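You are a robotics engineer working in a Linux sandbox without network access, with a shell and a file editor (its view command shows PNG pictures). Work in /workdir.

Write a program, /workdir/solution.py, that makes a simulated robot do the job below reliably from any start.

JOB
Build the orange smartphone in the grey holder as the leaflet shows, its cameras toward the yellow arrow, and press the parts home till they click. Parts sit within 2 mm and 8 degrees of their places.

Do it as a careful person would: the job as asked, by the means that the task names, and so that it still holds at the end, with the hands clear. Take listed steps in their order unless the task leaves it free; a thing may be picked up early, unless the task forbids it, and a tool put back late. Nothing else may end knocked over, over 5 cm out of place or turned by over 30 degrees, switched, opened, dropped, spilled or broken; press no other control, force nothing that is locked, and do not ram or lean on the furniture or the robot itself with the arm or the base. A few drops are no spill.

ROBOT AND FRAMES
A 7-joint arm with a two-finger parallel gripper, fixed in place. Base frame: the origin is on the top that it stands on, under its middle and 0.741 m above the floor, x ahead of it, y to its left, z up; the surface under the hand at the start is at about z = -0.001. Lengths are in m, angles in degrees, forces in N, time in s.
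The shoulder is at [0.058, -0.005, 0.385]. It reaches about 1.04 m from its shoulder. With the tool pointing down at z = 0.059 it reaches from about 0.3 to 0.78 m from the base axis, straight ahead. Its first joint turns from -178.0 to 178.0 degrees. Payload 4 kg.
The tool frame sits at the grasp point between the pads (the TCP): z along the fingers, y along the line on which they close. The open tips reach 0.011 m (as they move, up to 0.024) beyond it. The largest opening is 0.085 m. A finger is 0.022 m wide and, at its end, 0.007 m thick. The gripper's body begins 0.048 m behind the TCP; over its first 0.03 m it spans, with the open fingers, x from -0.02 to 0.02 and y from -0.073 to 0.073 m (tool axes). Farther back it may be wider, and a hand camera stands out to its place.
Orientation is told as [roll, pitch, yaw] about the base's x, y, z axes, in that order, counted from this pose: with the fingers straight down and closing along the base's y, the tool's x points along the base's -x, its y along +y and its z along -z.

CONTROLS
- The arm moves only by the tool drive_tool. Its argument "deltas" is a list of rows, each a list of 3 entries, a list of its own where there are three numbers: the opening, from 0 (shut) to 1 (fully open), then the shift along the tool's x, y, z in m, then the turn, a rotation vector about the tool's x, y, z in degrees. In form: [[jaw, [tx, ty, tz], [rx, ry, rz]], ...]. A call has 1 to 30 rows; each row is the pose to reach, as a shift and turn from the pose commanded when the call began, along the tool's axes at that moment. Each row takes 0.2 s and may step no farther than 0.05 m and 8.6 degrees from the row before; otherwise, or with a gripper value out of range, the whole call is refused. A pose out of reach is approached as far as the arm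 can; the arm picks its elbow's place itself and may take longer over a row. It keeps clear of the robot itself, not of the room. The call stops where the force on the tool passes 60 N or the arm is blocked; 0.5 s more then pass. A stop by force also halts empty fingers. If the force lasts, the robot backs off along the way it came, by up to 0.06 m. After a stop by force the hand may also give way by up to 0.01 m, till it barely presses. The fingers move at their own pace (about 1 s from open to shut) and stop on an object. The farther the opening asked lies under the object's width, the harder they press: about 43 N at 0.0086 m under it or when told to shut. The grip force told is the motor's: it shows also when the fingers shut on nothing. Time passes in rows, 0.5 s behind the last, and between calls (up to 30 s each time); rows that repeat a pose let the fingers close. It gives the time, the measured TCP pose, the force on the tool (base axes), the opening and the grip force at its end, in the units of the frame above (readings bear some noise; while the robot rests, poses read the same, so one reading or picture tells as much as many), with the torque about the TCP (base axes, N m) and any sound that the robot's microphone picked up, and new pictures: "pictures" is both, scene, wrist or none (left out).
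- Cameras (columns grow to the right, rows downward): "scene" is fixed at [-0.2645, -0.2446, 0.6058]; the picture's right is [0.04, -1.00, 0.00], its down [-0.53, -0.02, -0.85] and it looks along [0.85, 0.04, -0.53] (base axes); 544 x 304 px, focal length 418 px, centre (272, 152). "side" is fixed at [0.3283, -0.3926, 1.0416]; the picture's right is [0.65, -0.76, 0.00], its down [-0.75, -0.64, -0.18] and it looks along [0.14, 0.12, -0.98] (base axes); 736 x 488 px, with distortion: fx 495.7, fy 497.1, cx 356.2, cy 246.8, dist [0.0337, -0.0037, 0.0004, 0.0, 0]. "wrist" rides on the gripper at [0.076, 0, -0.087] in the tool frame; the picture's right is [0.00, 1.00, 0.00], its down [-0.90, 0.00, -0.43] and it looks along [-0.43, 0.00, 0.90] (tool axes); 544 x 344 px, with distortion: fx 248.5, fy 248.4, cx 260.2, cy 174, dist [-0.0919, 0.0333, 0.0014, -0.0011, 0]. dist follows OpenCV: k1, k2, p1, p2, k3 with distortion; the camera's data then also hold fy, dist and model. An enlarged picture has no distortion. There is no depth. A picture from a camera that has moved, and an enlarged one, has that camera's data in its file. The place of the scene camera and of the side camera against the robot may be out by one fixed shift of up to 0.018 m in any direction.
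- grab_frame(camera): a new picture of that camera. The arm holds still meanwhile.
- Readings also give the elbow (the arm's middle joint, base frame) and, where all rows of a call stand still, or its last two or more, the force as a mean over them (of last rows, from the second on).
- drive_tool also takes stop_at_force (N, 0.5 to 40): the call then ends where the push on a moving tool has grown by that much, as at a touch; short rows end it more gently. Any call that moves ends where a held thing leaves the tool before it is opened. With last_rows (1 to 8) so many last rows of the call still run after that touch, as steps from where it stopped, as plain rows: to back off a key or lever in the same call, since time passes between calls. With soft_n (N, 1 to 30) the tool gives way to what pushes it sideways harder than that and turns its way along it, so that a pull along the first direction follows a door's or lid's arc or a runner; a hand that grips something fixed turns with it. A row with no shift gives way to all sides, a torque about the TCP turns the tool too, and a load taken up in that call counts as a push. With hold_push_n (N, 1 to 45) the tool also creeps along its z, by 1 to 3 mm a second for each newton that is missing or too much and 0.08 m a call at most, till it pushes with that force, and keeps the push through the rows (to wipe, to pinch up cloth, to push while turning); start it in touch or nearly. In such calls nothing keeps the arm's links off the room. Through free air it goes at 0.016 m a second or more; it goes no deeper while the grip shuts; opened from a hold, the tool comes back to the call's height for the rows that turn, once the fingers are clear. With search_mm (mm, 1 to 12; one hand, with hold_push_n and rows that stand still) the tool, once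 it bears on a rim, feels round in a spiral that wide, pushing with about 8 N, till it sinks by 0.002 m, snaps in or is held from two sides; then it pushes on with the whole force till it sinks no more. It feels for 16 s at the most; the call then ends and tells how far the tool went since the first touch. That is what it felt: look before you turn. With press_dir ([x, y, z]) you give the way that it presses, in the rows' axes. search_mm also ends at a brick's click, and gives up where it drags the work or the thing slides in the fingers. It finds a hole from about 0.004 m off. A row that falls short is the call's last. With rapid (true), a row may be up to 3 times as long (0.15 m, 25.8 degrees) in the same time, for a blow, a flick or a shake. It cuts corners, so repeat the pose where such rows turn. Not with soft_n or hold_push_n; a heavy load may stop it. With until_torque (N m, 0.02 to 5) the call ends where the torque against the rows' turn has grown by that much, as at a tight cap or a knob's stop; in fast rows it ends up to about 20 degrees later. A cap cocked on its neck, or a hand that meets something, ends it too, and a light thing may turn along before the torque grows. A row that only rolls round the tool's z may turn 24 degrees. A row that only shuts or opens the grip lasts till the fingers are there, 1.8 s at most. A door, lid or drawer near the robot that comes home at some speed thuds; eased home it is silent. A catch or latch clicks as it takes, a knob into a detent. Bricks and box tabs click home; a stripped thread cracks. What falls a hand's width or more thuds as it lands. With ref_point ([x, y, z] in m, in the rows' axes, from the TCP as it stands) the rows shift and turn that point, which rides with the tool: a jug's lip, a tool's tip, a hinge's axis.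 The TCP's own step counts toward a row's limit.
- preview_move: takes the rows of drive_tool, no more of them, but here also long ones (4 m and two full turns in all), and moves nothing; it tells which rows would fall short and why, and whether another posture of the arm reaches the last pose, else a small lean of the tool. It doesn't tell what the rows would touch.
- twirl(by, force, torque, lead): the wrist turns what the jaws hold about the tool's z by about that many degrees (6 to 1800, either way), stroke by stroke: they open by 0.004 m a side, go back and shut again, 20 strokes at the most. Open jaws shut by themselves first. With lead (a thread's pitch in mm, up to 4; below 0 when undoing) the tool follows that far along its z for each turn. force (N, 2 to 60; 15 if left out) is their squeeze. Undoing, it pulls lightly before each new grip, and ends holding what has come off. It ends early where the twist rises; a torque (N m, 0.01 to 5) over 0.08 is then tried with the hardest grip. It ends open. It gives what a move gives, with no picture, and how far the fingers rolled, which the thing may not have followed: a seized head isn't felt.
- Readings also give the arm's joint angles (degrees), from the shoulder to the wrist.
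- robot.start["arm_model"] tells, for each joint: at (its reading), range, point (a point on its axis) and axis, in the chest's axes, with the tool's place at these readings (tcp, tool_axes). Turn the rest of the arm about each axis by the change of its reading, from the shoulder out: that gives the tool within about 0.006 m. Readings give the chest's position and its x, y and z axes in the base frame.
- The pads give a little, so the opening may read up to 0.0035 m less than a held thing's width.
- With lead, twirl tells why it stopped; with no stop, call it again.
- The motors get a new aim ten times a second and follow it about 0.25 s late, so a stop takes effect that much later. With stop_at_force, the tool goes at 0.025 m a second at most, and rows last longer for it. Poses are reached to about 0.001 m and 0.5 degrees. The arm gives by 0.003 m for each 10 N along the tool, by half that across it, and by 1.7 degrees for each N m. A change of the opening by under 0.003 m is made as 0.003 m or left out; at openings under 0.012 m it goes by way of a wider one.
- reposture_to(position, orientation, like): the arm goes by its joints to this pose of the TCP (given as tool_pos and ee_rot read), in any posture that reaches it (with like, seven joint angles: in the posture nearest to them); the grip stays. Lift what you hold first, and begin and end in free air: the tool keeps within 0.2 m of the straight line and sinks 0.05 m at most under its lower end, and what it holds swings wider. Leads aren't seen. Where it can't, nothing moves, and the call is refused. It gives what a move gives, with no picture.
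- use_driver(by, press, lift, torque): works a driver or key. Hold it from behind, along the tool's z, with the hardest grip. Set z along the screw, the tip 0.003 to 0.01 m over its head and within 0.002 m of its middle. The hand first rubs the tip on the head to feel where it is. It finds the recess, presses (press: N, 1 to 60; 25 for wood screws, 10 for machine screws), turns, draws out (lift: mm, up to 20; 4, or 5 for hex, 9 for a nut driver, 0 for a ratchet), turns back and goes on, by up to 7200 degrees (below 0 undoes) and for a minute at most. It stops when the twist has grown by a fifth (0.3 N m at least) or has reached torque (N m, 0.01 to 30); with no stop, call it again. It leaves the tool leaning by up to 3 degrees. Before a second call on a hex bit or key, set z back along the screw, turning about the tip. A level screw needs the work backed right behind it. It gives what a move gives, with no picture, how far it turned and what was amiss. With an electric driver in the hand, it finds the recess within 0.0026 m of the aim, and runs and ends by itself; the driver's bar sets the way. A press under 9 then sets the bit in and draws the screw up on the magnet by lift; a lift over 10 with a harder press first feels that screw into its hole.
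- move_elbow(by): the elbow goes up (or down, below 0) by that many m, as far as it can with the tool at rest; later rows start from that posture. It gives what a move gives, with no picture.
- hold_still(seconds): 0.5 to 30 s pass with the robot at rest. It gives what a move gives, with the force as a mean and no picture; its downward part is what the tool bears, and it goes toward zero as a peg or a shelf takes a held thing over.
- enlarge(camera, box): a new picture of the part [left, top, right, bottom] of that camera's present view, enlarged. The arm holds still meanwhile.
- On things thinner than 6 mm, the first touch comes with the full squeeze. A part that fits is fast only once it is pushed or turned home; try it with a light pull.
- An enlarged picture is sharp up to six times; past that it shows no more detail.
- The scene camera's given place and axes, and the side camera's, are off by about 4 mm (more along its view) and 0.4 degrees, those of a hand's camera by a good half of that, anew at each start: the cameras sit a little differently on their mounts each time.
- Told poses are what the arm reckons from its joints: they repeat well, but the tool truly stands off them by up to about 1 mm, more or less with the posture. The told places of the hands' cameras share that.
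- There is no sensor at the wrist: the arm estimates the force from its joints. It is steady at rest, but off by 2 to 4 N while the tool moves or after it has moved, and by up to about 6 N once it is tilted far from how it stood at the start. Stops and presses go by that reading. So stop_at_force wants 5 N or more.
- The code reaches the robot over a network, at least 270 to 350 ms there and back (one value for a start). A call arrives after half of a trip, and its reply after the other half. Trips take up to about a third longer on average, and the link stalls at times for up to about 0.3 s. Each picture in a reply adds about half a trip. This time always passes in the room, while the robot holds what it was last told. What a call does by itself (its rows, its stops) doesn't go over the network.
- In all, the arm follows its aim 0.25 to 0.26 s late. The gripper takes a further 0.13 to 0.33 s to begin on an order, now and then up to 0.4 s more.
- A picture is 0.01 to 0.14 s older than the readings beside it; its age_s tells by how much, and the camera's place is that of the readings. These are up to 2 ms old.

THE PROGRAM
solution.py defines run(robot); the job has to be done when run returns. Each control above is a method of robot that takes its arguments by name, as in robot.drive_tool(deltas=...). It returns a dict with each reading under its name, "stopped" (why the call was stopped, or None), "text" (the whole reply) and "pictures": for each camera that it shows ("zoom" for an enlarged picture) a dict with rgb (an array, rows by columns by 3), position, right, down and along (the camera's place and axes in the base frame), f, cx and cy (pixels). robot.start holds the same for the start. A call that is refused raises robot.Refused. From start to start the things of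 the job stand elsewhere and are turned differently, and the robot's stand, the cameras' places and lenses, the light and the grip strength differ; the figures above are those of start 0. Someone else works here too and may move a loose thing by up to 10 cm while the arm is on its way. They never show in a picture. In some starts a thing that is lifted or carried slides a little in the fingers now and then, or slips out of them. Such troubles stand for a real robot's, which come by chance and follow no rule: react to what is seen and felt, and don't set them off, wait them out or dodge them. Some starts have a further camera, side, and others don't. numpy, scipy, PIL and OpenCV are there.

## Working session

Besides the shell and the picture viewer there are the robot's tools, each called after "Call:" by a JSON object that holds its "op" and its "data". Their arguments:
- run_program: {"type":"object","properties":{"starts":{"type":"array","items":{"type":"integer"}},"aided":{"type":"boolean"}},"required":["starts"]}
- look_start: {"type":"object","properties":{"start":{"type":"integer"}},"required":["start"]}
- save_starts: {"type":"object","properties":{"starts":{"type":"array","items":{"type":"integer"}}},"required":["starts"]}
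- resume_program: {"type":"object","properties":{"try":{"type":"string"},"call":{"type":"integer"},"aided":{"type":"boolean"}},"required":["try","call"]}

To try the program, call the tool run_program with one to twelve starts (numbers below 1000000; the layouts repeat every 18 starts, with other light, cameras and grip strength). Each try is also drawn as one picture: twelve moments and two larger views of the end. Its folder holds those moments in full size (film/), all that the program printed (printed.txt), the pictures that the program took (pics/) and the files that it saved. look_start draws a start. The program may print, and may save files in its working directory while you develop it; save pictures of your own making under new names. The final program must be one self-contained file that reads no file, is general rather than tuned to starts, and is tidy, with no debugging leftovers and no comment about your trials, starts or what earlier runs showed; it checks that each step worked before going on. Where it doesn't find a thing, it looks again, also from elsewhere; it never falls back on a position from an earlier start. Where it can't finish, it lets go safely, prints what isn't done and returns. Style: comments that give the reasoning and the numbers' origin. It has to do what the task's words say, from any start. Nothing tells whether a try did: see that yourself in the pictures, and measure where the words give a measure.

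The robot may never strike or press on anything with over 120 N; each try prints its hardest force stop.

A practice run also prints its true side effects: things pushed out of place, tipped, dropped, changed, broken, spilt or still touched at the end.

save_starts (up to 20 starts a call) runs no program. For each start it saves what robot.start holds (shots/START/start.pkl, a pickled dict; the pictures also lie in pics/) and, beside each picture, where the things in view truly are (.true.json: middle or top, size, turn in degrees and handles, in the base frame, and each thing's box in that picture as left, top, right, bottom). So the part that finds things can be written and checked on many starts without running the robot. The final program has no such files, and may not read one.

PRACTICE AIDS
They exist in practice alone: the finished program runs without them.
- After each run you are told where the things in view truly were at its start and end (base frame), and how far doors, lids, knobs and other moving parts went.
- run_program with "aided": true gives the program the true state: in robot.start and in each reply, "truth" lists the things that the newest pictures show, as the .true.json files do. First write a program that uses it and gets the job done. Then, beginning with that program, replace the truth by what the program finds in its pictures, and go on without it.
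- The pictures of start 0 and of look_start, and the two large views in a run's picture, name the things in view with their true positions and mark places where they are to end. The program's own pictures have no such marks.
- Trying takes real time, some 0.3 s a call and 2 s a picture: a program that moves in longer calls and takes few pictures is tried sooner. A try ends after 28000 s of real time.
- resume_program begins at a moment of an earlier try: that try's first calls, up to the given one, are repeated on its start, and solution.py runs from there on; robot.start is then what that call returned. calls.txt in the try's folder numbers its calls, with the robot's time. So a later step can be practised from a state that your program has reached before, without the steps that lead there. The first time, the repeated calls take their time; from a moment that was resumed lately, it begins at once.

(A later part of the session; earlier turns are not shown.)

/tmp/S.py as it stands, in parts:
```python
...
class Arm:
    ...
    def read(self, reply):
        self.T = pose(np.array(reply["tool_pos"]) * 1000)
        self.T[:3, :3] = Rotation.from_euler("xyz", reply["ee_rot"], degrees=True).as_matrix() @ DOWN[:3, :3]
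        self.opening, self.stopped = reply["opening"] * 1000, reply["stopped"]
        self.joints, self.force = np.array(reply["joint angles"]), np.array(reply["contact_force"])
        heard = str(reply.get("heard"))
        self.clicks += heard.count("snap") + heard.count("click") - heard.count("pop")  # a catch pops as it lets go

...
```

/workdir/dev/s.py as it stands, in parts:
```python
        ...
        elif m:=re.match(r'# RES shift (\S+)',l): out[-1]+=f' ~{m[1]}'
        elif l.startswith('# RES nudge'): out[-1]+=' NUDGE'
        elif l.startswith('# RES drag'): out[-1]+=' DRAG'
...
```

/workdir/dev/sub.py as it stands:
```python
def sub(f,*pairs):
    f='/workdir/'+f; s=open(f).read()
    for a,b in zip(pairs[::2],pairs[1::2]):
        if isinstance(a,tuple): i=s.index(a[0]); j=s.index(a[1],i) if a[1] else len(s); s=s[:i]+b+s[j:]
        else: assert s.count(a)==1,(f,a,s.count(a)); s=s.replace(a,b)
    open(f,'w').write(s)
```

Call:
{"op": "run_program", "data": {"starts": [37,8,13,34,36,38,39,40,41,42,43,44]}}

```text
start 37: the program ran to its end; ended at 1578 s after 808 calls; force stops 0; side effects: none; picture: runs/060_start37/film.png
truly, at the start (base frame, m): small phone frame middle [0.408, -0.133, 0.007], turned -44.0 degrees; phone earpiece middle [0.511, 0.017, 0.006], turned -44.0 degrees; headphone jack middle [0.446, 0.08, 0.007], turned -44.0 degrees; sim reader middle [0.392, -0.042, 0.006], turned -44.0 degrees; memory card reader middle [0.359, -0.01, 0.006], turned -44.0 degrees; vibration motor middle [0.354, -0.082, 0.006], turned -44.0 degrees; phone loudspeaker middle [0.5, -0.407, 0.007], turned -60.0 degrees; rear camera middle [0.544, -0.014, 0.007], turned -44.0 degrees; front camera middle [0.478, 0.049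, 0.007], turned -44.0 degrees; small main board middle [0.489, -0.045, 0.006], turned -44.0 degrees; large shield middle [0.439, 0.003, 0.006], turned -44.0 degrees; small shield middle [0.403, 0.038, 0.006], turned -44.0 degrees; charging port board middle [0.292, -0.092, 0.007], turned -44.0 degrees; small phone battery middle [0.439, -0.45, 0.007], turned -60.0 degrees; wide board bracket middle [0.411, -0.304, -0.004], turned 153.0 degrees; narrow antenna bracket middle [0.64, -0.35, 0.004], turned -60.0 degrees
truly, at the end (base frame, m): small phone frame middle [0.525, -0.228, 0.02], turned -56.0 degrees; phone earpiece middle [0.568, -0.197, 0.022], turned -58.0 degrees; headphone jack middle [0.579, -0.218, 0.022], turned -56.0 degrees; sim reader middle [0.541, -0.242, 0.022], turned -57.0 degrees; memory card reader middle [0.523, -0.254, 0.022], turned -58.0 degrees; vibration motor middle [0.51, -0.263, 0.022], turned -56.0 degrees; phone loudspeaker middle [0.492, -0.268, 0.022], turned -56.0 degrees; rear camera middle [0.557, -0.184, 0.023], turned -57.0 degrees; front camera middle [0.576, -0.208, 0.022], turned -57.0 degrees; small main board middle [0.551, -0.21, 0.021], turned -56.0 degrees; large shield middle [0.545, -0.201, 0.024], turned -56.0 degrees; small shield middle [0.557, -0.219, 0.024], turned -57.0 degrees; charging port board middle [0.477, -0.247, 0.022], turned -58.0 degrees; small phone battery middle [0.512, -0.228, 0.022], turned -56.0 degrees; wide board bracket middle [0.551, -0.21, 0.024], turned 124.0 degrees; narrow antenna bracket middle [0.484, -0.255, 0.024], turned -56.0 degrees
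calls 808 real 1710 cpu 140

start 8: the program ran to its end; ended at 1836 s after 922 calls; force stops 0; side effects: none; picture: runs/060_start8/film.png
truly, at the start (base frame, m): small phone frame middle [0.406, 0.128, 0.006], turned -6.0 degrees; phone earpiece middle [0.397, 0.31, 0.006], turned -6.0 degrees; headphone jack middle [0.307, 0.32, 0.007], turned -6.0 degrees; sim reader middle [0.339, 0.191, 0.006], turned -6.0 degrees; memory card reader middle [0.293, 0.196, 0.006], turned -6.0 degrees; vibration motor middle [0.333, 0.136, 0.006], turned -6.0 degrees; phone loudspeaker middle [0.71, 0.199, 0.007], turned 12.0 degrees; rear camera middle [0.442, 0.305, 0.007], turned -6.0 degrees; front camera middle [0.351, 0.315, 0.006], turned -6.0 degrees; small main board middle [0.418, 0.247, 0.006], turned -6.0 degrees; large shield middle [0.348, 0.255, 0.006], turned -6.0 degrees; small shield middle [0.298, 0.261, 0.006], turned -6.0 degrees; charging port board middle [0.289, 0.091, 0.007], turned -6.0 degrees; small phone battery middle [0.732, 0.127, 0.007], turned 12.0 degrees; wide board bracket middle [0.506, 0.365, -0.004], turned -110.0 degrees; narrow antenna bracket middle [0.701, 0.351, 0.004], turned 12.0 degrees
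truly, at the end (base frame, m): small phone frame middle [0.575, 0.286, 0.019], turned 3.0 degrees; phone earpiece middle [0.571, 0.339, 0.022], turned 3.0 degrees; headphone jack middle [0.595, 0.337, 0.022], turned 3.0 degrees; sim reader middle [0.596, 0.293, 0.021], turned 3.0 degrees; memory card reader middle [0.597, 0.271, 0.021], turned 3.0 degrees; vibration motor middle [0.598, 0.255, 0.022], turned 6.0 degrees; phone loudspeaker middle [0.592, 0.237, 0.022], turned 3.0 degrees; rear camera middle [0.555, 0.336, 0.022], turned -1.0 degrees; front camera middle [0.585, 0.339, 0.022], turned 1.0 degrees; small main board middle [0.574, 0.317, 0.021], turned 3.0 degrees; large shield middle [0.564, 0.317, 0.023], turned 3.0 degrees; small shield middle [0.585, 0.318, 0.023], turned 2.0 degrees; charging port board middle [0.567, 0.235, 0.022], turned 2.0 degrees; small phone battery middle [0.569, 0.275, 0.022], turned 3.0 degrees; wide board bracket middle [0.574, 0.317, 0.024], turned -178.0 degrees; narrow antenna bracket middle [0.578, 0.236, 0.023], turned 2.0 degrees
calls 922 real 1922 cpu 140

start 13: the program ran to its end; ended at 1743 s after 880 calls; force stops 0; side effects: none; picture: runs/060_start13/film.png
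truly, at the start (base frame, m): small phone frame middle [0.378, 0.108, 0.007], turned -112.0 degrees; phone earpiece middle [0.556, 0.069, 0.007], turned -112.0 degrees; headphone jack middle [0.59, 0.152, 0.007], turned -112.0 degrees; sim reader middle [0.457, 0.156, 0.007], turned -112.0 degrees; memory card reader middle [0.474, 0.199, 0.007], turned -112.0 degrees; vibration motor middle [0.406, 0.176, 0.007], turned -112.0 degrees; phone loudspeaker middle [0.289, -0.111, 0.007], turned -125.0 degrees; rear camera middle [0.539, 0.026, 0.008], turned -112.0 degrees; front camera middle [0.573, 0.111, 0.007], turned -112.0 degrees; small main board middle [0.49, 0.065, 0.006], turned -112.0 degrees; large shield middle [0.516, 0.13, 0.007], turned -112.0 degrees; small shield middle [0.535, 0.176, 0.007], turned -112.0 degrees; charging port board middle [0.373, 0.23, 0.007], turned -112.0 degrees; small phone battery middle [0.224, -0.074, 0.007], turned -125.0 degrees; wide board bracket middle [0.301, -0.327, -0.004], turned 101.0 degrees; narrow antenna bracket middle [0.4, -0.214, 0.004], turned -125.0 degrees
truly, at the end (base frame, m): small phone frame middle [0.374, -0.039, 0.02], turned -126.0 degrees; phone earpiece middle [0.418, -0.069, 0.022], turned -126.0 degrees; headphone jack middle [0.402, -0.086, 0.023], turned -126.0 degrees; sim reader middle [0.367, -0.06, 0.022], turned -126.0 degrees; memory card reader middle [0.349, -0.047, 0.022], turned -126.0 degrees; vibration motor middle [0.336, -0.038, 0.022], turned -125.0 degrees; phone loudspeaker middle [0.325, -0.022, 0.023], turned -125.0 degrees; rear camera middle [0.426, -0.055, 0.023], turned -126.0 degrees; front camera middle [0.41, -0.08, 0.023], turned -126.0 degrees; small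 main board middle [0.4, -0.058, 0.022], turned -126.0 degrees; large shield middle [0.406, -0.049, 0.024], turned -126.0 degrees; small shield middle [0.393, -0.067, 0.024], turned -126.0 degrees; charging port board middle [0.34, -0.002, 0.023], turned -125.0 degrees; small phone battery middle [0.369, -0.028, 0.023], turned -126.0 degrees; wide board bracket middle [0.4, -0.058, 0.024], turned 54.0 degrees; narrow antenna bracket middle [0.334, -0.01, 0.024], turned -126.0 degrees
calls 880 real 1836 cpu 119

start 34: the program ran to its end; ended at 1806 s after 866 calls; force stops 0; side effects: none; picture: runs/060_start34/film.png
truly, at the start (base frame, m): small phone frame middle [0.444, 0.192, 0.003], turned 10.0 degrees; phone earpiece middle [0.384, 0.365, 0.003], turned 10.0 degrees; headphone jack middle [0.296, 0.349, 0.003], turned 10.0 degrees; sim reader middle [0.362, 0.234, 0.003], turned 10.0 degrees; memory card reader middle [0.317, 0.226, 0.003], turned 10.0 degrees; vibration motor middle [0.371, 0.18, 0.003], turned 10.0 degrees; phone loudspeaker middle [0.696, 0.191, 0.003], turned -1.0 degrees; rear camera middle [0.43, 0.372, 0.004], turned 10.0 degrees; front camera middle [0.339, 0.357, 0.003], turned 10.0 degrees; small main board middle [0.422, 0.31, 0.002], turned 10.0 degrees; large shield middle [0.353, 0.298, 0.003], turned 10.0 degrees; small shield middle [0.304, 0.29, 0.003], turned 10.0 degrees; charging port board middle [0.342, 0.124, 0.003], turned 10.0 degrees; small phone battery middle [0.702, 0.116, 0.003], turned -1.0 degrees; wide board bracket middle [0.918, 0.349, -0.008], turned 29.0 degrees; narrow antenna bracket middle [0.721, 0.341, 0.0], turned -1.0 degrees
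truly, at the end (base frame, m): small phone frame middle [0.59, 0.265, 0.016], turned -2.0 degrees; headphone jack middle [0.614, 0.314, 0.019], turned -1.0 degrees; sim reader middle [0.611, 0.27, 0.018], turned -2.0 degrees; memory card reader middle [0.611, 0.248, 0.018], turned -1.0 degrees; vibration motor middle [0.61, 0.232, 0.018], turned -12.0 degrees; phone loudspeaker middle [0.603, 0.214, 0.019], turned -2.0 degrees; front camera middle [0.604, 0.317, 0.019], turned -2.0 degrees; small main board middle [0.591, 0.296, 0.018], turned -3.0 degrees; large shield middle [0.581, 0.297, 0.02], turned -1.0 degrees; small shield middle [0.602, 0.295, 0.02], turned -3.0 degrees; charging port board middle [0.578, 0.215, 0.019], turned -2.0 degrees; small phone battery middle [0.583, 0.254, 0.019], turned -2.0 degrees; wide board bracket middle [0.591, 0.296, 0.02], turned -2.0 degrees; narrow antenna bracket middle [0.588, 0.215, 0.02], turned -2.0 degrees; orange phone cover middle [0.599, 0.085, -0.004], turned 24.0 degrees; camera glass middle [0.672, 0.237, 0.003], turned -3.0 degrees
calls 866 real 1814 cpu 123

start 36: the program ran to its end; ended at 1601 s after 818 calls; force stops 0; side effects: none; picture: runs/060_start36/film.png
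truly, at the start (base frame, m): small phone frame middle [0.416, -0.206, 0.011], turned -24.0 degrees; phone earpiece middle [0.461, -0.029, 0.011], turned -24.0 degrees; headphone jack middle [0.379, 0.008, 0.011], turned -24.0 degrees; sim reader middle [0.37, -0.125, 0.011], turned -24.0 degrees; memory card reader middle [0.328, -0.107, 0.011], turned -24.0 degrees; vibration motor middle [0.348, -0.176, 0.011], turned -24.0 degrees; phone loudspeaker middle [0.58, -0.348, 0.011], turned -55.0 degrees; rear camera middle [0.503, -0.047, 0.012], turned -24.0 degrees; front camera middle [0.419, -0.01, 0.011], turned -24.0 degrees; small main board middle [0.462, -0.095, 0.011], turned -24.0 degrees; large shield middle [0.398, -0.067, 0.011], turned -24.0 degrees; small shield middle [0.353, -0.046, 0.011], turned -24.0 degrees; charging port board middle [0.293, -0.206, 0.011], turned -24.0 degrees; small phone battery middle [0.522, -0.396, 0.012], turned -55.0 degrees; wide board bracket middle [0.625, -0.423, 0.003], turned -17.0 degrees; narrow antenna bracket middle [0.716, -0.28, 0.008], turned -55.0 degrees
truly, at the end (base frame, m): small phone frame middle [0.592, -0.197, 0.024], turned -50.0 degrees; phone earpiece middle [0.632, -0.161, 0.026], turned -50.0 degrees; headphone jack middle [0.644, -0.182, 0.027], turned -50.0 degrees; sim reader middle [0.61, -0.209, 0.026], turned -50.0 degrees; memory card reader middle [0.593, -0.223, 0.026], turned -50.0 degrees; phone loudspeaker middle [0.563, -0.241, 0.027], turned -51.0 degrees; rear camera middle [0.62, -0.15, 0.027], turned -50.0 degrees; small main board middle [0.616, -0.177, 0.026], turned -51.0 degrees; large shield middle [0.61, -0.169, 0.028], turned -51.0 degrees; small shield middle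 [0.623, -0.185, 0.028], turned -50.0 degrees; charging port board middle [0.547, -0.221, 0.027], turned -50.0 degrees; small phone battery middle [0.58, -0.199, 0.027], turned -50.0 degrees; wide board bracket middle [0.616, -0.177, 0.029], turned -50.0 degrees; narrow antenna bracket middle [0.554, -0.229, 0.028], turned -50.0 degrees; orange phone cover middle [0.592, -0.197, 0.029], turned -50.0 degrees; camera glass middle [0.62, -0.151, 0.033], turned -50.0 degrees
calls 818 real 1656 cpu 114

start 38: the program ran to its end; ended at 2212 s after 850 calls; force stops 0; side effects: none; picture: runs/060_start38/film.png
truly, at the start (base frame, m): small phone frame middle [0.473, 0.1, 0.004], turned 3.0 degrees; phone earpiece middle [0.434, 0.278, 0.004], turned 3.0 degrees; headphone jack middle [0.344, 0.273, 0.004], turned 3.0 degrees; sim reader middle [0.397, 0.151, 0.003], turned 3.0 degrees; memory card reader middle [0.351, 0.148, 0.003], turned 3.0 degrees; vibration motor middle [0.399, 0.096, 0.004], turned 3.0 degrees; phone loudspeaker middle [0.706, 0.151, 0.004], turned -16.0 degrees; rear camera middle [0.48, 0.28, 0.004], turned 3.0 degrees; front camera middle [0.388, 0.275, 0.004], turned 3.0 degrees; small main board middle [0.465, 0.219, 0.003], turned 3.0 degrees; large shield middle [0.395, 0.216, 0.003], turned 3.0 degrees; small shield middle [0.345, 0.213, 0.003], turned 3.0 degrees; charging port board middle [0.364, 0.044, 0.004], turned 3.0 degrees; small phone battery middle [0.692, 0.077, 0.004], turned -16.0 degrees; wide board bracket middle [0.686, 0.257, 0.0], turned 145.0 degrees; narrow antenna bracket middle [0.768, 0.289, 0.001], turned -16.0 degrees
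truly, at the end (base frame, m): small phone frame middle [0.606, 0.191, 0.017], turned 169.0 degrees; phone earpiece middle [0.598, 0.138, 0.019], turned -11.0 degrees; headphone jack middle [0.575, 0.145, 0.021], turned -178.0 degrees; sim reader middle [0.584, 0.189, 0.019], turned -11.0 degrees; memory card reader middle [0.589, 0.212, 0.02], turned -10.0 degrees; vibration motor middle [0.592, 0.226, 0.019], turned 68.0 degrees; phone loudspeaker middle [0.601, 0.243, 0.019], turned -10.0 degrees; rear camera middle [0.614, 0.137, 0.02], turned -11.0 degrees; front camera middle [0.584, 0.141, 0.019], turned -11.0 degrees; small main board middle [0.6, 0.16, 0.019], turned 169.0 degrees; large shield middle [0.395, 0.216, 0.003], turned 3.0 degrees; small shield middle [0.345, 0.213, 0.003], turned 3.0 degrees; charging port board middle [0.626, 0.238, 0.019], turned 169.0 degrees; small phone battery middle [0.692, 0.077, 0.004], turned -16.0 degrees; wide board bracket middle [0.686, 0.257, 0.0], turned 145.0 degrees; narrow antenna bracket middle [0.768, 0.289, 0.001], turned -16.0 degrees
calls 851 real 2706 cpu 884

start 39: the program ran to its end; ended at 1632 s after 818 calls; force stops 0; side effects: none; picture: runs/060_start39/film.png
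truly, at the start (base frame, m): small phone frame middle [0.315, 0.206, 0.008], turned -117.0 degrees; phone earpiece middle [0.489, 0.153, 0.008], turned -117.0 degrees; headphone jack middle [0.529, 0.233, 0.009], turned -117.0 degrees; sim reader middle [0.397, 0.248, 0.008], turned -117.0 degrees; memory card reader middle [0.418, 0.289, 0.008], turned -117.0 degrees; phone loudspeaker middle [0.309, -0.073, 0.009], turned -123.0 degrees; rear camera middle [0.469, 0.111, 0.009], turned -117.0 degrees; front camera middle [0.51, 0.194, 0.009], turned -117.0 degrees; small main board middle [0.423, 0.154, 0.008], turned -117.0 degrees; large shield middle [0.454, 0.217, 0.008], turned -117.0 degrees; small shield middle [0.477, 0.262, 0.008], turned -117.0 degrees; charging port board middle [0.32, 0.329, 0.009], turned -117.0 degrees; small phone battery middle [0.242, -0.038, 0.009], turned -123.0 degrees; wide board bracket middle [0.491, -0.055, -0.002], turned -138.0 degrees; narrow antenna bracket middle [0.422, -0.174, 0.006], turned -123.0 degrees; orange phone cover middle [0.222, -0.208, -0.001], turned 74.0 degrees
truly, at the end (base frame, m): small phone frame middle [0.39, 0.015, 0.021], turned -123.0 degrees; phone earpiece middle [0.436, -0.013, 0.024], turned -124.0 degrees; sim reader middle [0.384, -0.006, 0.024], turned -124.0 degrees; memory card reader middle [0.366, 0.006, 0.024], turned -123.0 degrees; phone loudspeaker middle [0.341, 0.03, 0.024], turned -123.0 degrees; rear camera middle [0.443, 0.002, 0.025], turned -123.0 degrees; small main board middle [0.417, -0.003, 0.023], turned -124.0 degrees; large shield middle [0.423, 0.006, 0.025], turned -124.0 degrees; small shield middle [0.411, -0.012, 0.025], turned -123.0 degrees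; charging port board middle [0.355, 0.051, 0.024], turned -123.0 degrees; small phone battery middle [0.385, 0.026, 0.024], turned -124.0 degrees; wide board bracket middle [0.417, -0.003, 0.026], turned -123.0 degrees; narrow antenna bracket middle [0.349, 0.042, 0.026], turned -123.0 degrees; orange phone cover middle [0.39, 0.015, 0.026], turned -123.0 degrees; camera glass middle [0.443, 0.002, 0.031], turned -125.0 degrees; fingerprint sensor middle [0.412, 0.0, 0.03], turned -124.0 degrees
calls 818 real 1697 cpu 129

start 40: the program ran to its end; ended at 1682 s after 840 calls; force stops 0; side effects: none; picture: runs/060_start40/film.png
truly, at the start (base frame, m): small phone frame middle [0.199, -0.34, 0.012], turned -63.0 degrees; phone earpiece middle [0.346, -0.231, 0.012], turned -63.0 degrees; headphone jack middle [0.305, -0.151, 0.012], turned -63.0 degrees; sim reader middle [0.215, -0.249, 0.012], turned -63.0 degrees; memory card reader middle [0.194, -0.208, 0.012], turned -63.0 degrees; vibration motor middle [0.166, -0.274, 0.012], turned -63.0 degrees; phone loudspeaker middle [0.303, -0.548, 0.012], turned -85.0 degrees; rear camera middle [0.367, -0.272, 0.013], turned -63.0 degrees; front camera middle [0.325, -0.19, 0.012], turned -63.0 degrees; small main board middle [0.305, -0.283, 0.012], turned -63.0 degrees; large shield middle [0.273, -0.221, 0.012], turned -63.0 degrees; small shield middle [0.251, -0.176, 0.012], turned -63.0 degrees; charging port board middle [0.104, -0.263, 0.012], turned -63.0 degrees; small phone battery middle [0.229, -0.561, 0.013], turned -85.0 degrees; wide board bracket middle [0.248, -0.462, 0.007], turned 64.0 degrees; narrow antenna bracket middle [0.454, -0.556, 0.009], turned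 -85.0 degrees
truly, at the end (base frame, m): small phone frame middle [0.341, -0.429, 0.025], turned -83.0 degrees; phone earpiece middle [0.394, -0.42, 0.027], turned -83.0 degrees; headphone jack middle [0.394, -0.444, 0.028], turned -83.0 degrees; sim reader middle [0.35, -0.449, 0.027], turned -83.0 degrees; memory card reader middle [0.328, -0.451, 0.027], turned -83.0 degrees; vibration motor middle [0.312, -0.453, 0.027], turned -84.0 degrees; phone loudspeaker middle [0.293, -0.45, 0.028], turned -83.0 degrees; rear camera middle [0.39, -0.404, 0.028], turned -82.0 degrees; front camera middle [0.395, -0.434, 0.028], turned -83.0 degrees; small main board middle [0.373, -0.425, 0.027], turned -83.0 degrees; large shield middle [0.371, -0.414, 0.029], turned -83.0 degrees; small shield middle [0.374, -0.436, 0.029], turned -83.0 degrees; charging port board middle [0.29, -0.424, 0.028], turned -83.0 degrees; small phone battery middle [0.33, -0.423, 0.028], turned -83.0 degrees; wide board bracket middle [0.373, -0.425, 0.029], turned 96.0 degrees; narrow antenna bracket middle [0.292, -0.435, 0.029], turned -83.0 degrees
calls 840 real 1794 cpu 117

start 41: the program ran to its end; ended at 1548 s after 789 calls; force stops 0; side effects: none; picture: runs/060_start41/film.png
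truly, at the start (base frame, m): small phone frame middle [0.406, 0.135, 0.01], turned -123.0 degrees; phone earpiece middle [0.573, 0.062, 0.01], turned -123.0 degrees; headphone jack middle [0.622, 0.137, 0.011], turned -123.0 degrees; sim reader middle [0.493, 0.167, 0.01], turned -123.0 degrees; memory card reader middle [0.518, 0.206, 0.01], turned -123.0 degrees; vibration motor middle [0.447, 0.197, 0.01], turned -123.0 degrees; phone loudspeaker middle [0.268, -0.075, 0.011], turned -137.0 degrees; rear camera middle [0.548, 0.023, 0.011], turned -123.0 degrees; front camera middle [0.598, 0.1, 0.011], turned -123.0 degrees; small main board middle [0.508, 0.071, 0.01], turned -123.0 degrees; large shield middle [0.546, 0.13, 0.01], turned -123.0 degrees; small shield middle [0.573, 0.172, 0.01], turned -123.0 degrees; charging port board middle [0.425, 0.256, 0.011], turned -123.0 degrees; small phone battery middle [0.211, -0.025, 0.011], turned -137.0 degrees; wide board bracket middle [0.229, 0.088, 0.0], turned -169.0 degrees; narrow antenna bracket middle [0.354, -0.2, 0.008], turned -137.0 degrees
truly, at the end (base frame, m): small phone frame middle [0.368, -0.024, 0.023], turned -133.0 degrees; phone earpiece middle [0.408, -0.058, 0.026], turned -133.0 degrees; headphone jack middle [0.39, -0.074, 0.026], turned -133.0 degrees; sim reader middle [0.358, -0.043, 0.026], turned -133.0 degrees; memory card reader middle [0.342, -0.028, 0.026], turned -133.0 degrees; vibration motor middle [0.33, -0.018, 0.026], turned -133.0 degrees; phone loudspeaker middle [0.321, -0.001, 0.026], turned -133.0 degrees; rear camera middle [0.417, -0.045, 0.027], turned -132.0 degrees; front camera middle [0.398, -0.068, 0.026], turned -133.0 degrees; small main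 board middle [0.391, -0.045, 0.025], turned -133.0 degrees; large shield middle [0.398, -0.037, 0.027], turned -134.0 degrees; small shield middle [0.383, -0.053, 0.027], turned -134.0 degrees; charging port board middle [0.338, 0.018, 0.026], turned -134.0 degrees; small phone battery middle [0.364, -0.012, 0.026], turned -133.0 degrees; wide board bracket middle [0.391, -0.045, 0.028], turned -132.0 degrees; narrow antenna bracket middle [0.331, 0.01, 0.028], turned -133.0 degrees
calls 789 real 1658 cpu 111

start 42: the program ran to its end; ended at 1720 s after 823 calls; force stops 0; side effects: none; picture: runs/060_start42/film.png
truly, at the start (base frame, m): small phone frame middle [0.452, -0.06, 0.005], turned -32.0 degrees; phone earpiece middle [0.523, 0.108, 0.004], turned -32.0 degrees; headphone jack middle [0.447, 0.156, 0.005], turned -32.0 degrees; sim reader middle [0.419, 0.026, 0.004], turned -32.0 degrees; memory card reader middle [0.38, 0.05, 0.004], turned -32.0 degrees; vibration motor middle [0.39, -0.021, 0.004], turned -32.0 degrees; phone loudspeaker middle [0.723, -0.148, 0.005], turned -34.0 degrees; rear camera middle [0.562, 0.083, 0.005], turned -32.0 degrees; front camera middle [0.484, 0.132, 0.005], turned -32.0 degrees; small main board middle [0.515, 0.042, 0.004], turned -32.0 degrees; large shield middle [0.456, 0.079, 0.004], turned -32.0 degrees; small shield middle [0.413, 0.106, 0.004], turned -32.0 degrees; charging port board middle [0.331, -0.043, 0.005], turned -32.0 degrees; small phone battery middle [0.687, -0.214, 0.005], turned -34.0 degrees; wide board bracket middle [0.726, -0.047, -0.001], turned 94.0 degrees; narrow antenna bracket middle [0.825, -0.036, 0.002], turned -34.0 degrees
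truly, at the end (base frame, m): small phone frame middle [0.625, -0.068, 0.018], turned -34.0 degrees; phone earpiece middle [0.654, -0.024, 0.02], turned -34.0 degrees; headphone jack middle [0.672, -0.039, 0.02], turned -34.0 degrees; sim reader middle [0.646, -0.075, 0.02], turned -34.0 degrees; memory card reader middle [0.634, -0.094, 0.02], turned -34.0 degrees; vibration motor middle [0.625, -0.107, 0.02], turned -33.0 degrees; phone loudspeaker middle [0.61, -0.118, 0.02], turned -34.0 degrees; rear camera middle [0.639, -0.016, 0.021], turned -34.0 degrees; front camera middle [0.665, -0.031, 0.02], turned -33.0 degrees; small main board middle [0.643, -0.042, 0.019], turned -34.0 degrees; large shield middle [0.634, -0.036, 0.022], turned -34.0 degrees; small shield middle [0.652, -0.048, 0.022], turned -34.0 degrees; charging port board middle [0.589, -0.104, 0.02], turned -33.0 degrees; small phone battery middle [0.614, -0.073, 0.02], turned -34.0 degrees; wide board bracket middle [0.643, -0.042, 0.022], turned 146.0 degrees; narrow antenna bracket middle [0.598, -0.109, 0.022], turned -35.0 degrees
calls 823 real 1781 cpu 134

start 43: the program ran to its end; ended at 1581 s after 800 calls; force stops 0; side effects: none; picture: runs/060_start43/film.png
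truly, at the start (base frame, m): small phone frame middle [0.395, -0.196, 0.013], turned -54.0 degrees; phone earpiece middle [0.522, -0.065, 0.012], turned -54.0 degrees; headphone jack middle [0.469, 0.007, 0.013], turned -54.0 degrees; sim reader middle [0.396, -0.104, 0.012], turned -54.0 degrees; memory card reader middle [0.368, -0.067, 0.012], turned -54.0 degrees; vibration motor middle [0.351, -0.136, 0.012], turned -54.0 degrees; phone loudspeaker middle [0.597, -0.402, 0.013], turned -55.0 degrees; rear camera middle [0.55, -0.102, 0.013], turned -54.0 degrees; front camera middle [0.495, -0.028, 0.013], turned -54.0 degrees; small main board middle [0.491, -0.123, 0.012], turned -54.0 degrees; large shield middle [0.449, -0.067, 0.012], turned -54.0 degrees; small shield middle [0.419, -0.027, 0.012], turned -54.0 degrees; charging port board middle [0.289, -0.135, 0.013], turned -54.0 degrees; small phone battery middle [0.54, -0.451, 0.013], turned -55.0 degrees; wide board bracket middle [0.454, -0.343, 0.002], turned -25.0 degrees; narrow antenna bracket middle [0.733, -0.334, 0.01], turned -55.0 degrees
truly, at the end (base frame, m): small phone frame middle [0.592, -0.259, 0.026], turned -44.0 degrees; phone earpiece middle [0.627, -0.219, 0.028], turned -44.0 degrees; headphone jack middle [0.643, -0.238, 0.028], turned -44.0 degrees; sim reader middle [0.611, -0.269, 0.028], turned -44.0 degrees; memory card reader middle [0.596, -0.285, 0.028], turned -44.0 degrees; vibration motor middle [0.585, -0.296, 0.028], turned -41.0 degrees; phone loudspeaker middle [0.568, -0.305, 0.028], turned -44.0 degrees; rear camera middle [0.615, -0.21, 0.029], turned -44.0 degrees; front camera middle [0.637, -0.229, 0.028], turned -44.0 degrees; small main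 board middle [0.614, -0.236, 0.027], turned -44.0 degrees; large shield middle [0.606, -0.229, 0.03], turned -44.0 degrees; small shield middle [0.622, -0.244, 0.03], turned -43.0 degrees; charging port board middle [0.55, -0.287, 0.028], turned -45.0 degrees; small phone battery middle [0.58, -0.262, 0.028], turned -44.0 degrees; wide board bracket middle [0.614, -0.236, 0.03], turned -44.0 degrees; narrow antenna bracket middle [0.557, -0.294, 0.03], turned -44.0 degrees
calls 800 real 1687 cpu 112

start 44: the program ran to its end; ended at 1518 s after 765 calls; force stops 0; side effects: none; picture: runs/060_start44/film.png
truly, at the start (base frame, m): small phone frame middle [0.406, 0.128, 0.01], turned -6.0 degrees; phone earpiece middle [0.397, 0.31, 0.009], turned -6.0 degrees; headphone jack middle [0.307, 0.32, 0.01], turned -6.0 degrees; sim reader middle [0.339, 0.191, 0.009], turned -6.0 degrees; memory card reader middle [0.293, 0.196, 0.009], turned -6.0 degrees; vibration motor middle [0.333, 0.136, 0.009], turned -6.0 degrees; phone loudspeaker middle [0.71, 0.199, 0.01], turned 12.0 degrees; rear camera middle [0.442, 0.305, 0.01], turned -6.0 degrees; front camera middle [0.351, 0.315, 0.01], turned -6.0 degrees; small main board middle [0.418, 0.247, 0.009], turned -6.0 degrees; large shield middle [0.348, 0.255, 0.009], turned -6.0 degrees; small shield middle [0.298, 0.261, 0.009], turned -6.0 degrees; charging port board middle [0.289, 0.091, 0.01], turned -6.0 degrees; small phone battery middle [0.732, 0.127, 0.01], turned 12.0 degrees; wide board bracket middle [0.506, 0.365, -0.001], turned -110.0 degrees; narrow antenna bracket middle [0.701, 0.351, 0.007], turned 12.0 degrees
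truly, at the end (base frame, m): small phone frame middle [0.575, 0.286, 0.023], turned 3.0 degrees; phone earpiece middle [0.571, 0.338, 0.025], turned 3.0 degrees; headphone jack middle [0.595, 0.337, 0.025], turned 3.0 degrees; sim reader middle [0.596, 0.293, 0.025], turned 3.0 degrees; memory card reader middle [0.597, 0.271, 0.025], turned 2.0 degrees; vibration motor middle [0.598, 0.255, 0.025], turned -5.0 degrees; phone loudspeaker middle [0.593, 0.237, 0.025], turned 4.0 degrees; rear camera middle [0.555, 0.336, 0.026], turned 3.0 degrees; front camera middle [0.585, 0.339, 0.025], turned 4.0 degrees; small main board middle [0.574, 0.317, 0.025], turned 3.0 degrees; large shield middle [0.563, 0.317, 0.027], turned 4.0 degrees; small shield middle [0.585, 0.318, 0.027], turned 1.0 degrees; charging port board middle [0.567, 0.235, 0.025], turned 4.0 degrees; small phone battery middle [0.569, 0.275, 0.026], turned 2.0 degrees; wide board bracket middle [0.574, 0.317, 0.027], turned -177.0 degrees; narrow antenna bracket middle [0.578, 0.236, 0.027], turned 3.0 degrees
calls 765 real 1582 cpu 93
```

```bash
cd /workdir && python3 - <<'EOF'
exec(open('dev/sub.py').read())
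sub('dev/s.py',"""        elif l.startswith('# RES nudge')""","""        elif m:=re.match(r'# RES slide (\\d+) \\[(.*)\\]',l): out[-1]+=' slide'+','.join(m[2].split())
        elif l.startswith('# RES nudge')""")
EOF
python3 dev/s.py 060 | grep -E '!|NUDGE|pop|start|slide' | cut -c1-260
```

```text
060_start13 SURVEY@9[] z1.1 z-4.6 SURVEY@100[]
100 frame: (y90) slide-0.1,0.6,0. [-.4 .2 -0] z-1.5
241 rear came: (y180 d1) slide-0.6,0.4,-0. [.1 .0 -0] z-0.7 snap@13
314 memory ca: (y-90 d1) slide-0.4,0.2,-0. ~1.5 [.1 -1.1 2] z0.8 NUDGE [.0 .3 0] z-1.7 ~0.7
364 sim reade: (y-90) slide-0.7,0.6,-0. [.0 .1 0] z-1.6 ~1.0
442 loudspeak: (y180) slide-0.8,0.3,-0. [.1 .0 -0] z-1.6 ~1.2
520 large shi: (y90) slide-0.2,0.4,-0. ~1.1 [.0 .0 0] z-0.1 snap@14
550 small shi: (y180 d2) slide-0.7,0.1,-0. !arm stopped in row 13: held thing left tool; comma
619 battery: (y-90 s-8 L-12) slide0.1,0.4,0.2 ~0.9 slide-0.4,-0.3,0.1 slide-0.5,-0.2,0.1 [.3 .5 1] z-0.3 snap@17 pop@0 z-0.3 NUDGE [-.0 -.2 -1] z-0.3 snap@16
671 wide brac: (y-90) slide-0.1,0.7,-0. [-.1 .1 -0] z-0.3 snap@26
744 orange co: (y90 d2) slide0.3,0.5,0. ~1.5 slide0.1,-0.,2. slide0.4,-0.,0. slide0.,-0.1,2. slide0.3,-0.,0. slide0.1,-0.1,2. slide0.1,-0.1,2. [-.3 .3 -1] z-0.3 snap@16
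786 fingerpri: (y0) slide0.3,0.3,0. slide-0.1,0.8,1. slide-0.1,0.7,1. slide-0.2,0.8,1. slide-0.1,0.8,1. slide-0.1,0.8,1. slide-0.1,0.8,1. [.1 .4 0] z-0.4 snap@13
843 camera gl: (y0) [-.2 -.1 0] z-0.0 snap@11 !The phone is built. !calls 880 real 1836 cpu 119
060_start34 SURVEY@5[] z1.2 z-4.2 SURVEY@76[]
76 frame: (y-90) slide0.5,0.5,0. [-.3 -.9 -0] z-1.4
148 earpiece: (y90) slide-0.3,0.6,0. [-.1 -.1 0] z-1.5
179 front cam: (y180 s6 d1) slide-0.5,0.5,-0. [.1 .0 0] z-0.0 snap@33
218 rear came: (y180) slide0.8,-0.3,0. [-.0 -.0 -0] z-0.1 snap@30
251 vibration: (y180) slide-0.3,-0.,0. [-.1 .1 -0] z-1.6
312 sim reade: (y90) slide-0.2,0.3,-0. [.0 -.3 0] z-1.5
413 main boar: (y90) slide-0.4,-0.1,-0. ~0.8 [-.3 .3 -1] z-0.1 snap@35
450 large shi: (y90 s-3) slide-0.6,0.4,-0. [.6 -.1 1] z-0.0 snap@17
529 battery: (y90) ~0.8 [.0 -.1 -1] z-0.4 snap@25 pop@2 z-0.1 NUDGE [.2 -.3 0] z-0.1 snap@18
598 wide brac: (y-90 d1) slide0.,0.4,-0. [.2 -.0 0] z-0.2 snap@22
638 narrow br: (y-90 s-3 L12) ~0.8 [.4 .2 8] z-0.2 NUDGE [.0 .2 1] z-0.1 snap@24
866 orange co: !ies') !calls 866 real 1814 cpu 123
060_start36 SURVEY@5[] z0.6 z-0.9 SURVEY@72[]
72 frame: (y-90) slide0.3,-0.4,0. [.5 .5 -0] z-1.4
215 rear came: (y180) slide-0.,-0.4,0. ~0.8 [-.5 .3 0] z-0.1 snap@27 ~0.9
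263 vibration: (y180) slide-0.1,0.4,0. [.4 .2 -0] z-1.4
296 memory ca: (y90) slide0.,-0.7,-0. [-.0 .1 -1] z-1.6
333 sim reade: (y90) slide-0.2,-0.3,-0. [.1 -.4 0] z-1.3
399 loudspeak: (y180) slide0.,-0.4,-0. [.4 -.2 1] z-1.4
438 main boar: (y90) slide-0.,-0.7,-0. [.0 .2 -1] z-0.1 snap@47
478 large shi: (y90) slide-0.4,-0.2,-0. [.0 .6 -1] z0.1 snap@16
540 battery: (y-90 d2) slide0.6,-0.4,-0. [.1 .4 -0] z-0.1 snap@19
592 wide brac: (y-90) slide0.1,-0.5,-0. [-.1 .2 0] z-0.3 snap@23 ~1.1
633 narrow br: (y-90) !fingers missed narrow bracket
643 narrow br: (y-90) !narrow bracket is not where it was
742 fingerpri: (y-90) slide0.1,-0.7,0. ~0.8 [.3 -.6 0] z-0.1 snap@15
786 camera gl: (y180) ~0.8 [.0 .1 0] z0.2 snap@10 !The phone is built. !calls 818 real 1656 cpu 114
060_start37 SURVEY@5[] z0.0 z-6.0 SURVEY@108[]
108 frame: (y90) slide0.,0.9,0. [-.3 .1 0] z-1.3
168 earpiece: (y90) slide0.3,0.6,0. [-.1 -.2 -1] z-1.7
207 front cam: (y180 s6) slide-0.2,0.3,-0. [.4 -.2 -0] z-0.3 snap@13
243 rear came: (y90 s-3 d2) slide-0.1,0.5,-0. [-.1 -.2 -1] z-0.5 snap@13
310 memory ca: (y90) slide0.1,0.7,-0. [.0 -.0 -2] z-1.5
341 sim reade: (y90) slide-0.,0.4,-0. [-.0 -.3 -1] z-1.5
506 small shi: (y0 s-6) slide-0.6,0.4,-0. [.5 .1 14] z0.3 NUDGE [.0 .0 -1] z0.1 snap@14
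552 battery: (y-90) slide0.5,0.1,-0. !arm stopped in row 7: held thing left tool; comman
609 wide brac: (y-90) slide0.,0.4,-0. [.1 -.1 -0] z-0.3 snap@22
708 orange co: (y-90) slide-0.1,0.7,0. ~0.8 [.6 .2 -0] z-0.1 snap@24
742 fingerpri: (y-90) slide-0.,0.4,0. [-.2 -.2 0] snap@2/touch z-1.4
769 camera gl: (y-90) slide0.2,0.3,0. [.1 .0 -1] z-0.0 snap@14 !The phone is built. !calls 808 real 1710 cpu 140
060_start38 SURVEY@5[] z-0.3 z-3.5 SURVEY@66[]
118 headphone: (y-90 d3) slide-0.6,-0.3,-0. [.1 .4 0] z-1.7
156 earpiece: (y-90) slide-0.,0.6,0. ~0.9 [-.1 .2 0] z-1.6
219 rear came: (y0) slide-0.3,0.4,-0. [-.6 .2 0] z-0.1 snap@15
290 memory ca: (y90 s-3) slide0.1,0.3,-0. [-.3 -.4 -0] z-1.6
317 sim reade: (y90) slide0.4,0.6,-0. ~0.8 [-.0 -.2 -0] z-1.7 ~0.9
360 charging : (y-90 d1) slide-0.8,-0.,-0. slide-0.8,-0.,-0. slide-0.8,-0.,-0. slide-0.8,-0.,-0. [-.2 .2 -1] z-0.2 snap@23
405 loudspeak: (y0) slide-0.4,0.1,-0. ~1.1 [.4 -.2 0] z-1.4 ~1.0
440 main boar: (y90) slide0.5,0.4,-0. [.4 -.1 -0] z-0.0 snap@28 !headphone jack has left its seat !memory card reader has left its seat
485 headphone: S@609 (y180 s-8) back@611 (y180 aside'tip0') !fingers missed headphone jack
618 headphone: (y90 aside'tip0') back@620 (y90 aside'tip0') !fingers missed headphone jack
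627 headphone: (y0 s-4 L65 aside'tip-57') back@630 (y0 aside'tip0') back@632 (y0 L65 aside'tip-57') back@634 (y0 aside'tip0') back@636 (y0 L65 aside'tip-57') back@638 (y0 aside'tip0') back@640 !fingers missed headphone jack
646 headphone: (y0 aside'tip0') back@648 (y0 L65 aside'tip-57') z-3.5 DRAG S@786 (y0 s8) !headphone jack is not where it was
789 headphone: !                                                        ^^^^^^^^^^ !calls 851 real 2706 cpu 884
060_start39 SURVEY@21[] z-0.3 z2.7 SURVEY@152[]
152 frame: (y-90) slide0.5,-0.5,0. [-.6 -2.0 0] z-0.6 NUDGE [-.7 -1.6 0] z-1.3
193 headphone: (y-90) slide-0.1,-0.4,-0. [.2 .2 -0] z-1.7
221 earpiece: (y-90) slide0.2,-0.4,0. ~1.7 ~1.4 [-.1 .1 -2] z-1.7
253 front cam: (y0 s-6) slide-0.4,-0.4,0. [.1 .0 1] z-0.1 snap@14
285 rear came: (y0) slide-0.2,-0.6,0. [-.3 .3 0] z-0.3 snap@25
327 vibration: (y90) slide-0.4,-0.2,0. ~0.9 ~0.8 [-.1 .2 0] z-1.7
388 sim reade: (y90) slide-0.6,0.1,0. [.2 -.3 0] z-1.8
418 charging : (y-90) slide0.1,-0.4,0. ~1.6 [.1 -.1 -0] z-0.5 snap@13
526 large shi: (y-90) slide-0.1,-0.3,-0. [-.4 .2 -0] z-0.2 snap@13 ~0.7
560 small shi: (y0 s-6) slide-0.6,0.,-0. ~0.8 [-.1 .1 1] z-0.2 snap@13
594 battery: (y-90 s-8 L-12) slide-0.4,-0.4,0.1 ~0.9 ~0.7 [-.2 .4 -1] z-0.1 snap@16 pop@0 z-0.2 NUDGE [.0 -.2 -0] z-0.2 snap@14
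682 narrow br: (y-90 d5) slide0.,-0.5,-0. ~1.8 ~0.9 [.2 .2 0] z-0.3 snap@25
723 orange co: (y90) slide0.2,-0.3,0. ~1.4 [-.2 -.5 0] z-0.4 snap@21
752 fingerpri: (y0) slide-0.3,0.3,0. ~1.2 ~0.7 [-.3 -.1 0] z-0.3 snap@13
783 camera gl: (y0) slide-0.3,-0.4,0. [.1 -.4 -1] z-0.0 snap@12 !The phone is built. !calls 818 real 1697 cpu 129
060_start40 SURVEY@5[] z0.3 z-7.4 SURVEY@70[]
70 frame: (y90) slide-0.,0.3,0. [-.3 .1 0] z-1.5
178 front cam: (y0 s-6) slide-0.2,-0.5,-0. ~0.7 [-.4 -.1 -0] z-0.1 snap@15
220 rear came: (y0) slide0.3,-0.2,0. [.3 -.2 0] z-0.2 snap@26
286 memory ca: (y-90 s6 L-8) slide0.1,-0.3,-0. [-.2 .3 -0] z-1.3
317 sim reade: (y-90 s3) slide0.4,-0.1,0. [.1 .1 -1] z-1.5
355 charging : (y-90 d1) slide0.3,-0.,0. [-.1 .1 -1] z-0.3 snap@25
387 loudspeak: (y180) slide-0.4,0.2,-0. [.2 .2 1] z-1.3
422 main boar: (y90) slide-0.3,-0.3,-0. [.4 -.0 0] z0.1 snap@29
500 small shi: (y0 s-6) slide-0.1,-0.3,-0. ~0.9 [.3 .3 -0] z0.1 snap@10 ~1.0
626 wide brac: (y-90) slide0.5,-0.,0. [.3 .3 -1] z-0.1 snap@26
736 orange co: (y-90) slide0.1,-0.2,1.4 slide0.4,0.1,0. [-.3 -.3 0] z-0.0 snap@24
808 camera gl: (y180) slide-0.3,0.1,0. [.1 -.0 2] z0.4 snap@10 !The phone is built. !calls 840 real 1794 cpu 117
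060_start41 SURVEY@10[] z0.5 z-4.3 SURVEY@89[]
89 frame: (y-90) slide-0.7,0.,0. [.5 -3.4 -0] z1.4 NUDGE [.4 .3 0] z-1.4
152 headphone: (y-90 d1) slide-0.5,-0.1,-0. [.1 -.1 0] z-1.9
297 vibration: (y180) slide-0.3,0.7,0. [.3 -.1 0] z-1.6
327 memory ca: (y-90 d2) slide-0.3,-0.4,-0. [-.1 -.1 -1] z-2.0
384 charging : (y-90) slide-0.3,0.2,0. [-.0 -.2 -2] z-0.2 snap@29
510 small shi: (y180 s6 d2) slide-0.3,0.6,-0. [.1 .1 -1] z-0.1 snap@13
603 wide brac: (y0 s-8 L-12) [-.0 .5 3] z-0.4 NUDGE [-.1 -.0 0] z-0.5 snap@13
647 narrow br: (y90 d2) slide0.3,0.4,0. [-.3 .4 0] z-0.2 snap@15
678 orange co: (y-90) slide-0.2,0.6,0. [-.1 .6 0] z-0.3 snap@15
719 fingerpri: (y-90) slide-0.,-0.5,0. ~0.7 ~0.7 [.1 -.3 0] z-0.4 snap@14
761 camera gl: (y-90) slide-0.3,0.1,0. [.1 -.1 0] z-0.0 snap@14 !The phone is built. !calls 789 real 1658 cpu 111
060_start42 SURVEY@5[] z0.4 z-1.6 SURVEY@132[]
188 earpiece: (y-90) slide-0.3,-0.4,0. ~0.7 [.1 .1 -1] z-1.7
257 rear came: (y0) slide-0.5,-0.3,-0. [-.1 .1 0] z-0.4 snap@15
290 vibration: (y0) slide-0.4,-0.3,0. [.2 .3 -0] z-1.6
353 sim reade: (y90) slide-0.1,-0.4,-0. [.2 -.1 -0] z-1.7
381 charging : (y-90) slide-0.,-0.5,0. [.1 -.4 2] z-0.2 snap@21
410 loudspeak: (y180) slide0.3,-0.5,-0. [.7 .1 0] z-1.7
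474 large shi: (y-90) slide-0.3,-0.8,-0. [-.0 -.1 -0] z-0.1 snap@11
502 small shi: (y0 s-6) slide-0.5,-0.3,0. [.5 .7 0] z0.0 NUDGE [-.0 .2 -0] z-0.2 snap@14 ~0.7
545 battery: (y-90) slide0.1,-0.6,-0. [.2 .5 -0] z-0.1 snap@17
632 narrow br: (y180 s8 L8 d1) slide0.2,-0.6,0. [.2 .6 4] z-0.1 NUDGE ~0.7 [.1 -.1 0] z-0.5 snap@28
716 orange co: (y-90) slide-0.4,-0.4,0. [.3 -.1 0] z-0.2 snap@24
754 fingerpri: (y180 s3 L4) slide0.2,-0.3,0. [.5 .2 0] z-0.5 snap@11
792 camera gl: (y180) slide-0.5,0.1,-0. ~1.2 [-.3 -.0 -0] z0.1 snap@15 !The phone is built. !calls 823 real 1781 cpu 134
060_start43 SURVEY@6[] z0.9 z-1.3 SURVEY@88[]
88 frame: (y-90) [.4 2.0 0] z-0.7 NUDGE [1.1 -1.6 0] z-0.6 NUDGE [1.1 -1.0 0] z-1.6
215 front cam: (y180 s6 d1) slide-0.6,-0.1,-0. [.0 .1 -1] z-0.5 snap@34 ~0.7
252 rear came: (y180) slide-0.5,0.,0. [-.3 .0 0] z-0.4 snap@14
291 vibration: (y180) slide-0.3,0.2,0. [-.1 .1 -0] z-1.6
328 memory ca: (y-90 d2) slide-0.4,-0.1,-0. [-.2 .9 -0] z0.6 NUDGE [-.2 -.0 -0] z-1.6
369 sim reade: (y-90) slide-0.6,0.1,-0. ~0.8 [.0 .1 -0] z-1.6 ~0.9
431 loudspeak: (y0) slide-0.3,0.3,-0. [.3 -.2 -0] z-1.6
496 large shi: (y-90) slide-0.4,0.5,-0. [-.2 -.0 1] z0.1 snap@12
606 wide brac: (y-90) slide-0.1,-0.5,-0. [.2 -.2 0] z-0.2 snap@13
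640 narrow br: (y180 s15 L4) slide0.2,-0.4,0. [.5 .3 -0] z-0.1 snap@26
768 camera gl: (y180) ~1.4 [-.2 -.1 0] z-0.1 snap@12 !The phone is built. !calls 800 real 1687 cpu 112
060_start44 SURVEY@6[] z0.5 z-5.5 SURVEY@75[]
75 frame: (y90) slide-0.3,-0.5,0. [-.2 .3 0] z-1.3
238 vibration: (y180) slide-0.1,0.3,0. [.4 .3 0] z-1.8
349 charging : (y-90 s3 L-4 d2) slide0.1,-0.4,-0. [-.1 -3.5 -3] z-0.2 NUDGE ~0.9 [-.2 .2 1] z-0.4 snap@28
395 loudspeak: (y180) slide-0.5,0.,-0. [.5 -.3 1] z-1.5
474 large shi: (y-90) slide0.,-0.4,-0. [-.4 .1 1] z-0.0 snap@13
504 small shi: (y0 s-6) slide-0.4,-0.5,-0. [.7 -.1 -2] z-0.1 snap@13
577 wide brac: (y90 s3) slide-0.5,-0.1,-0. [-.1 .1 -0] z-0.3 snap@25 ~0.8
697 fingerpri: (y180 s-6 L4) slide-0.3,0.1,-0. [.1 -.1 0] z-0.4 snap@8
729 camera gl: (y180) slide-0.2,0.4,0. [-.0 -.2 -1] z0.1 snap@9 !The phone is built. !calls 765 real 1582 cpu 93
060_start8 SURVEY@13[] z-1.4 z2.2 SURVEY@129[]
129 frame: (y-90) [.8 -1.7 -0] z-0.6 NUDGE [.9 -1.7 -0] z-0.7 NUDGE [.1 -2.0 0] !frame does not go home as it lies
187 frame: (y-90) !arm stopped in row 10: held thing left tool; comma
239 headphone: (y90) slide-0.3,-0.3,-0. [.0 .2 0] z-1.7
296 front cam: (y180 s6) slide-0.,-0.5,0. [.0 -.1 -3] z-0.3 snap@20
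380 vibration: (y180) slide-0.3,-0.6,0. [.4 .3 -0] z-1.6 ~0.8
423 memory ca: (y-90) slide-0.5,-0.6,-0. ~0.9 [.1 .0 1] z-1.8
460 sim reade: (y-90) slide0.,-0.6,0. [-.1 .1 -0] z-1.8
528 loudspeak: (y180) slide-0.3,-0.1,-0. [.3 -.4 1] z-1.6
561 main boar: (y-90) slide-0.4,0.1,-0. slide-0.5,0.1,-0. [-.1 -.3 0] z-0.3 snap@31
639 small shi: (y0 s-6) ~0.9 [.8 .6 3] z0.1 NUDGE [.0 .1 -1] z-0.2 snap@14
683 battery: (y-90) slide0.1,-0.3,-0. ~0.7 [.2 .1 -0] z-0.2 snap@9
715 wide brac: (y-90) slide-0.3,0.,0. [.2 .3 -0] z-0.4 snap@22
806 orange co: (y90) slide0.,0.,2.6 slide-0.,0.,2.6 slide-0.,0.,2.6 slide0.,0.1,2.6 slide0.,0.,2.6 slide0.,0.,2.6 slide0.,-0.,2.4 [.1 -.4 0] z-0.3 snap@26
886 camera gl: (y180) slide-0.2,-0.4,0. slide0.1,0.,1.6 ~1.1 slide0.1,0.,1.6 slide0.1,-0.,1.6 slide0.1,-0.,1.6 [.1 -.1 -1] z0.1 snap@12 !The phone is built. !calls 922 real 1922 cpu 140
```

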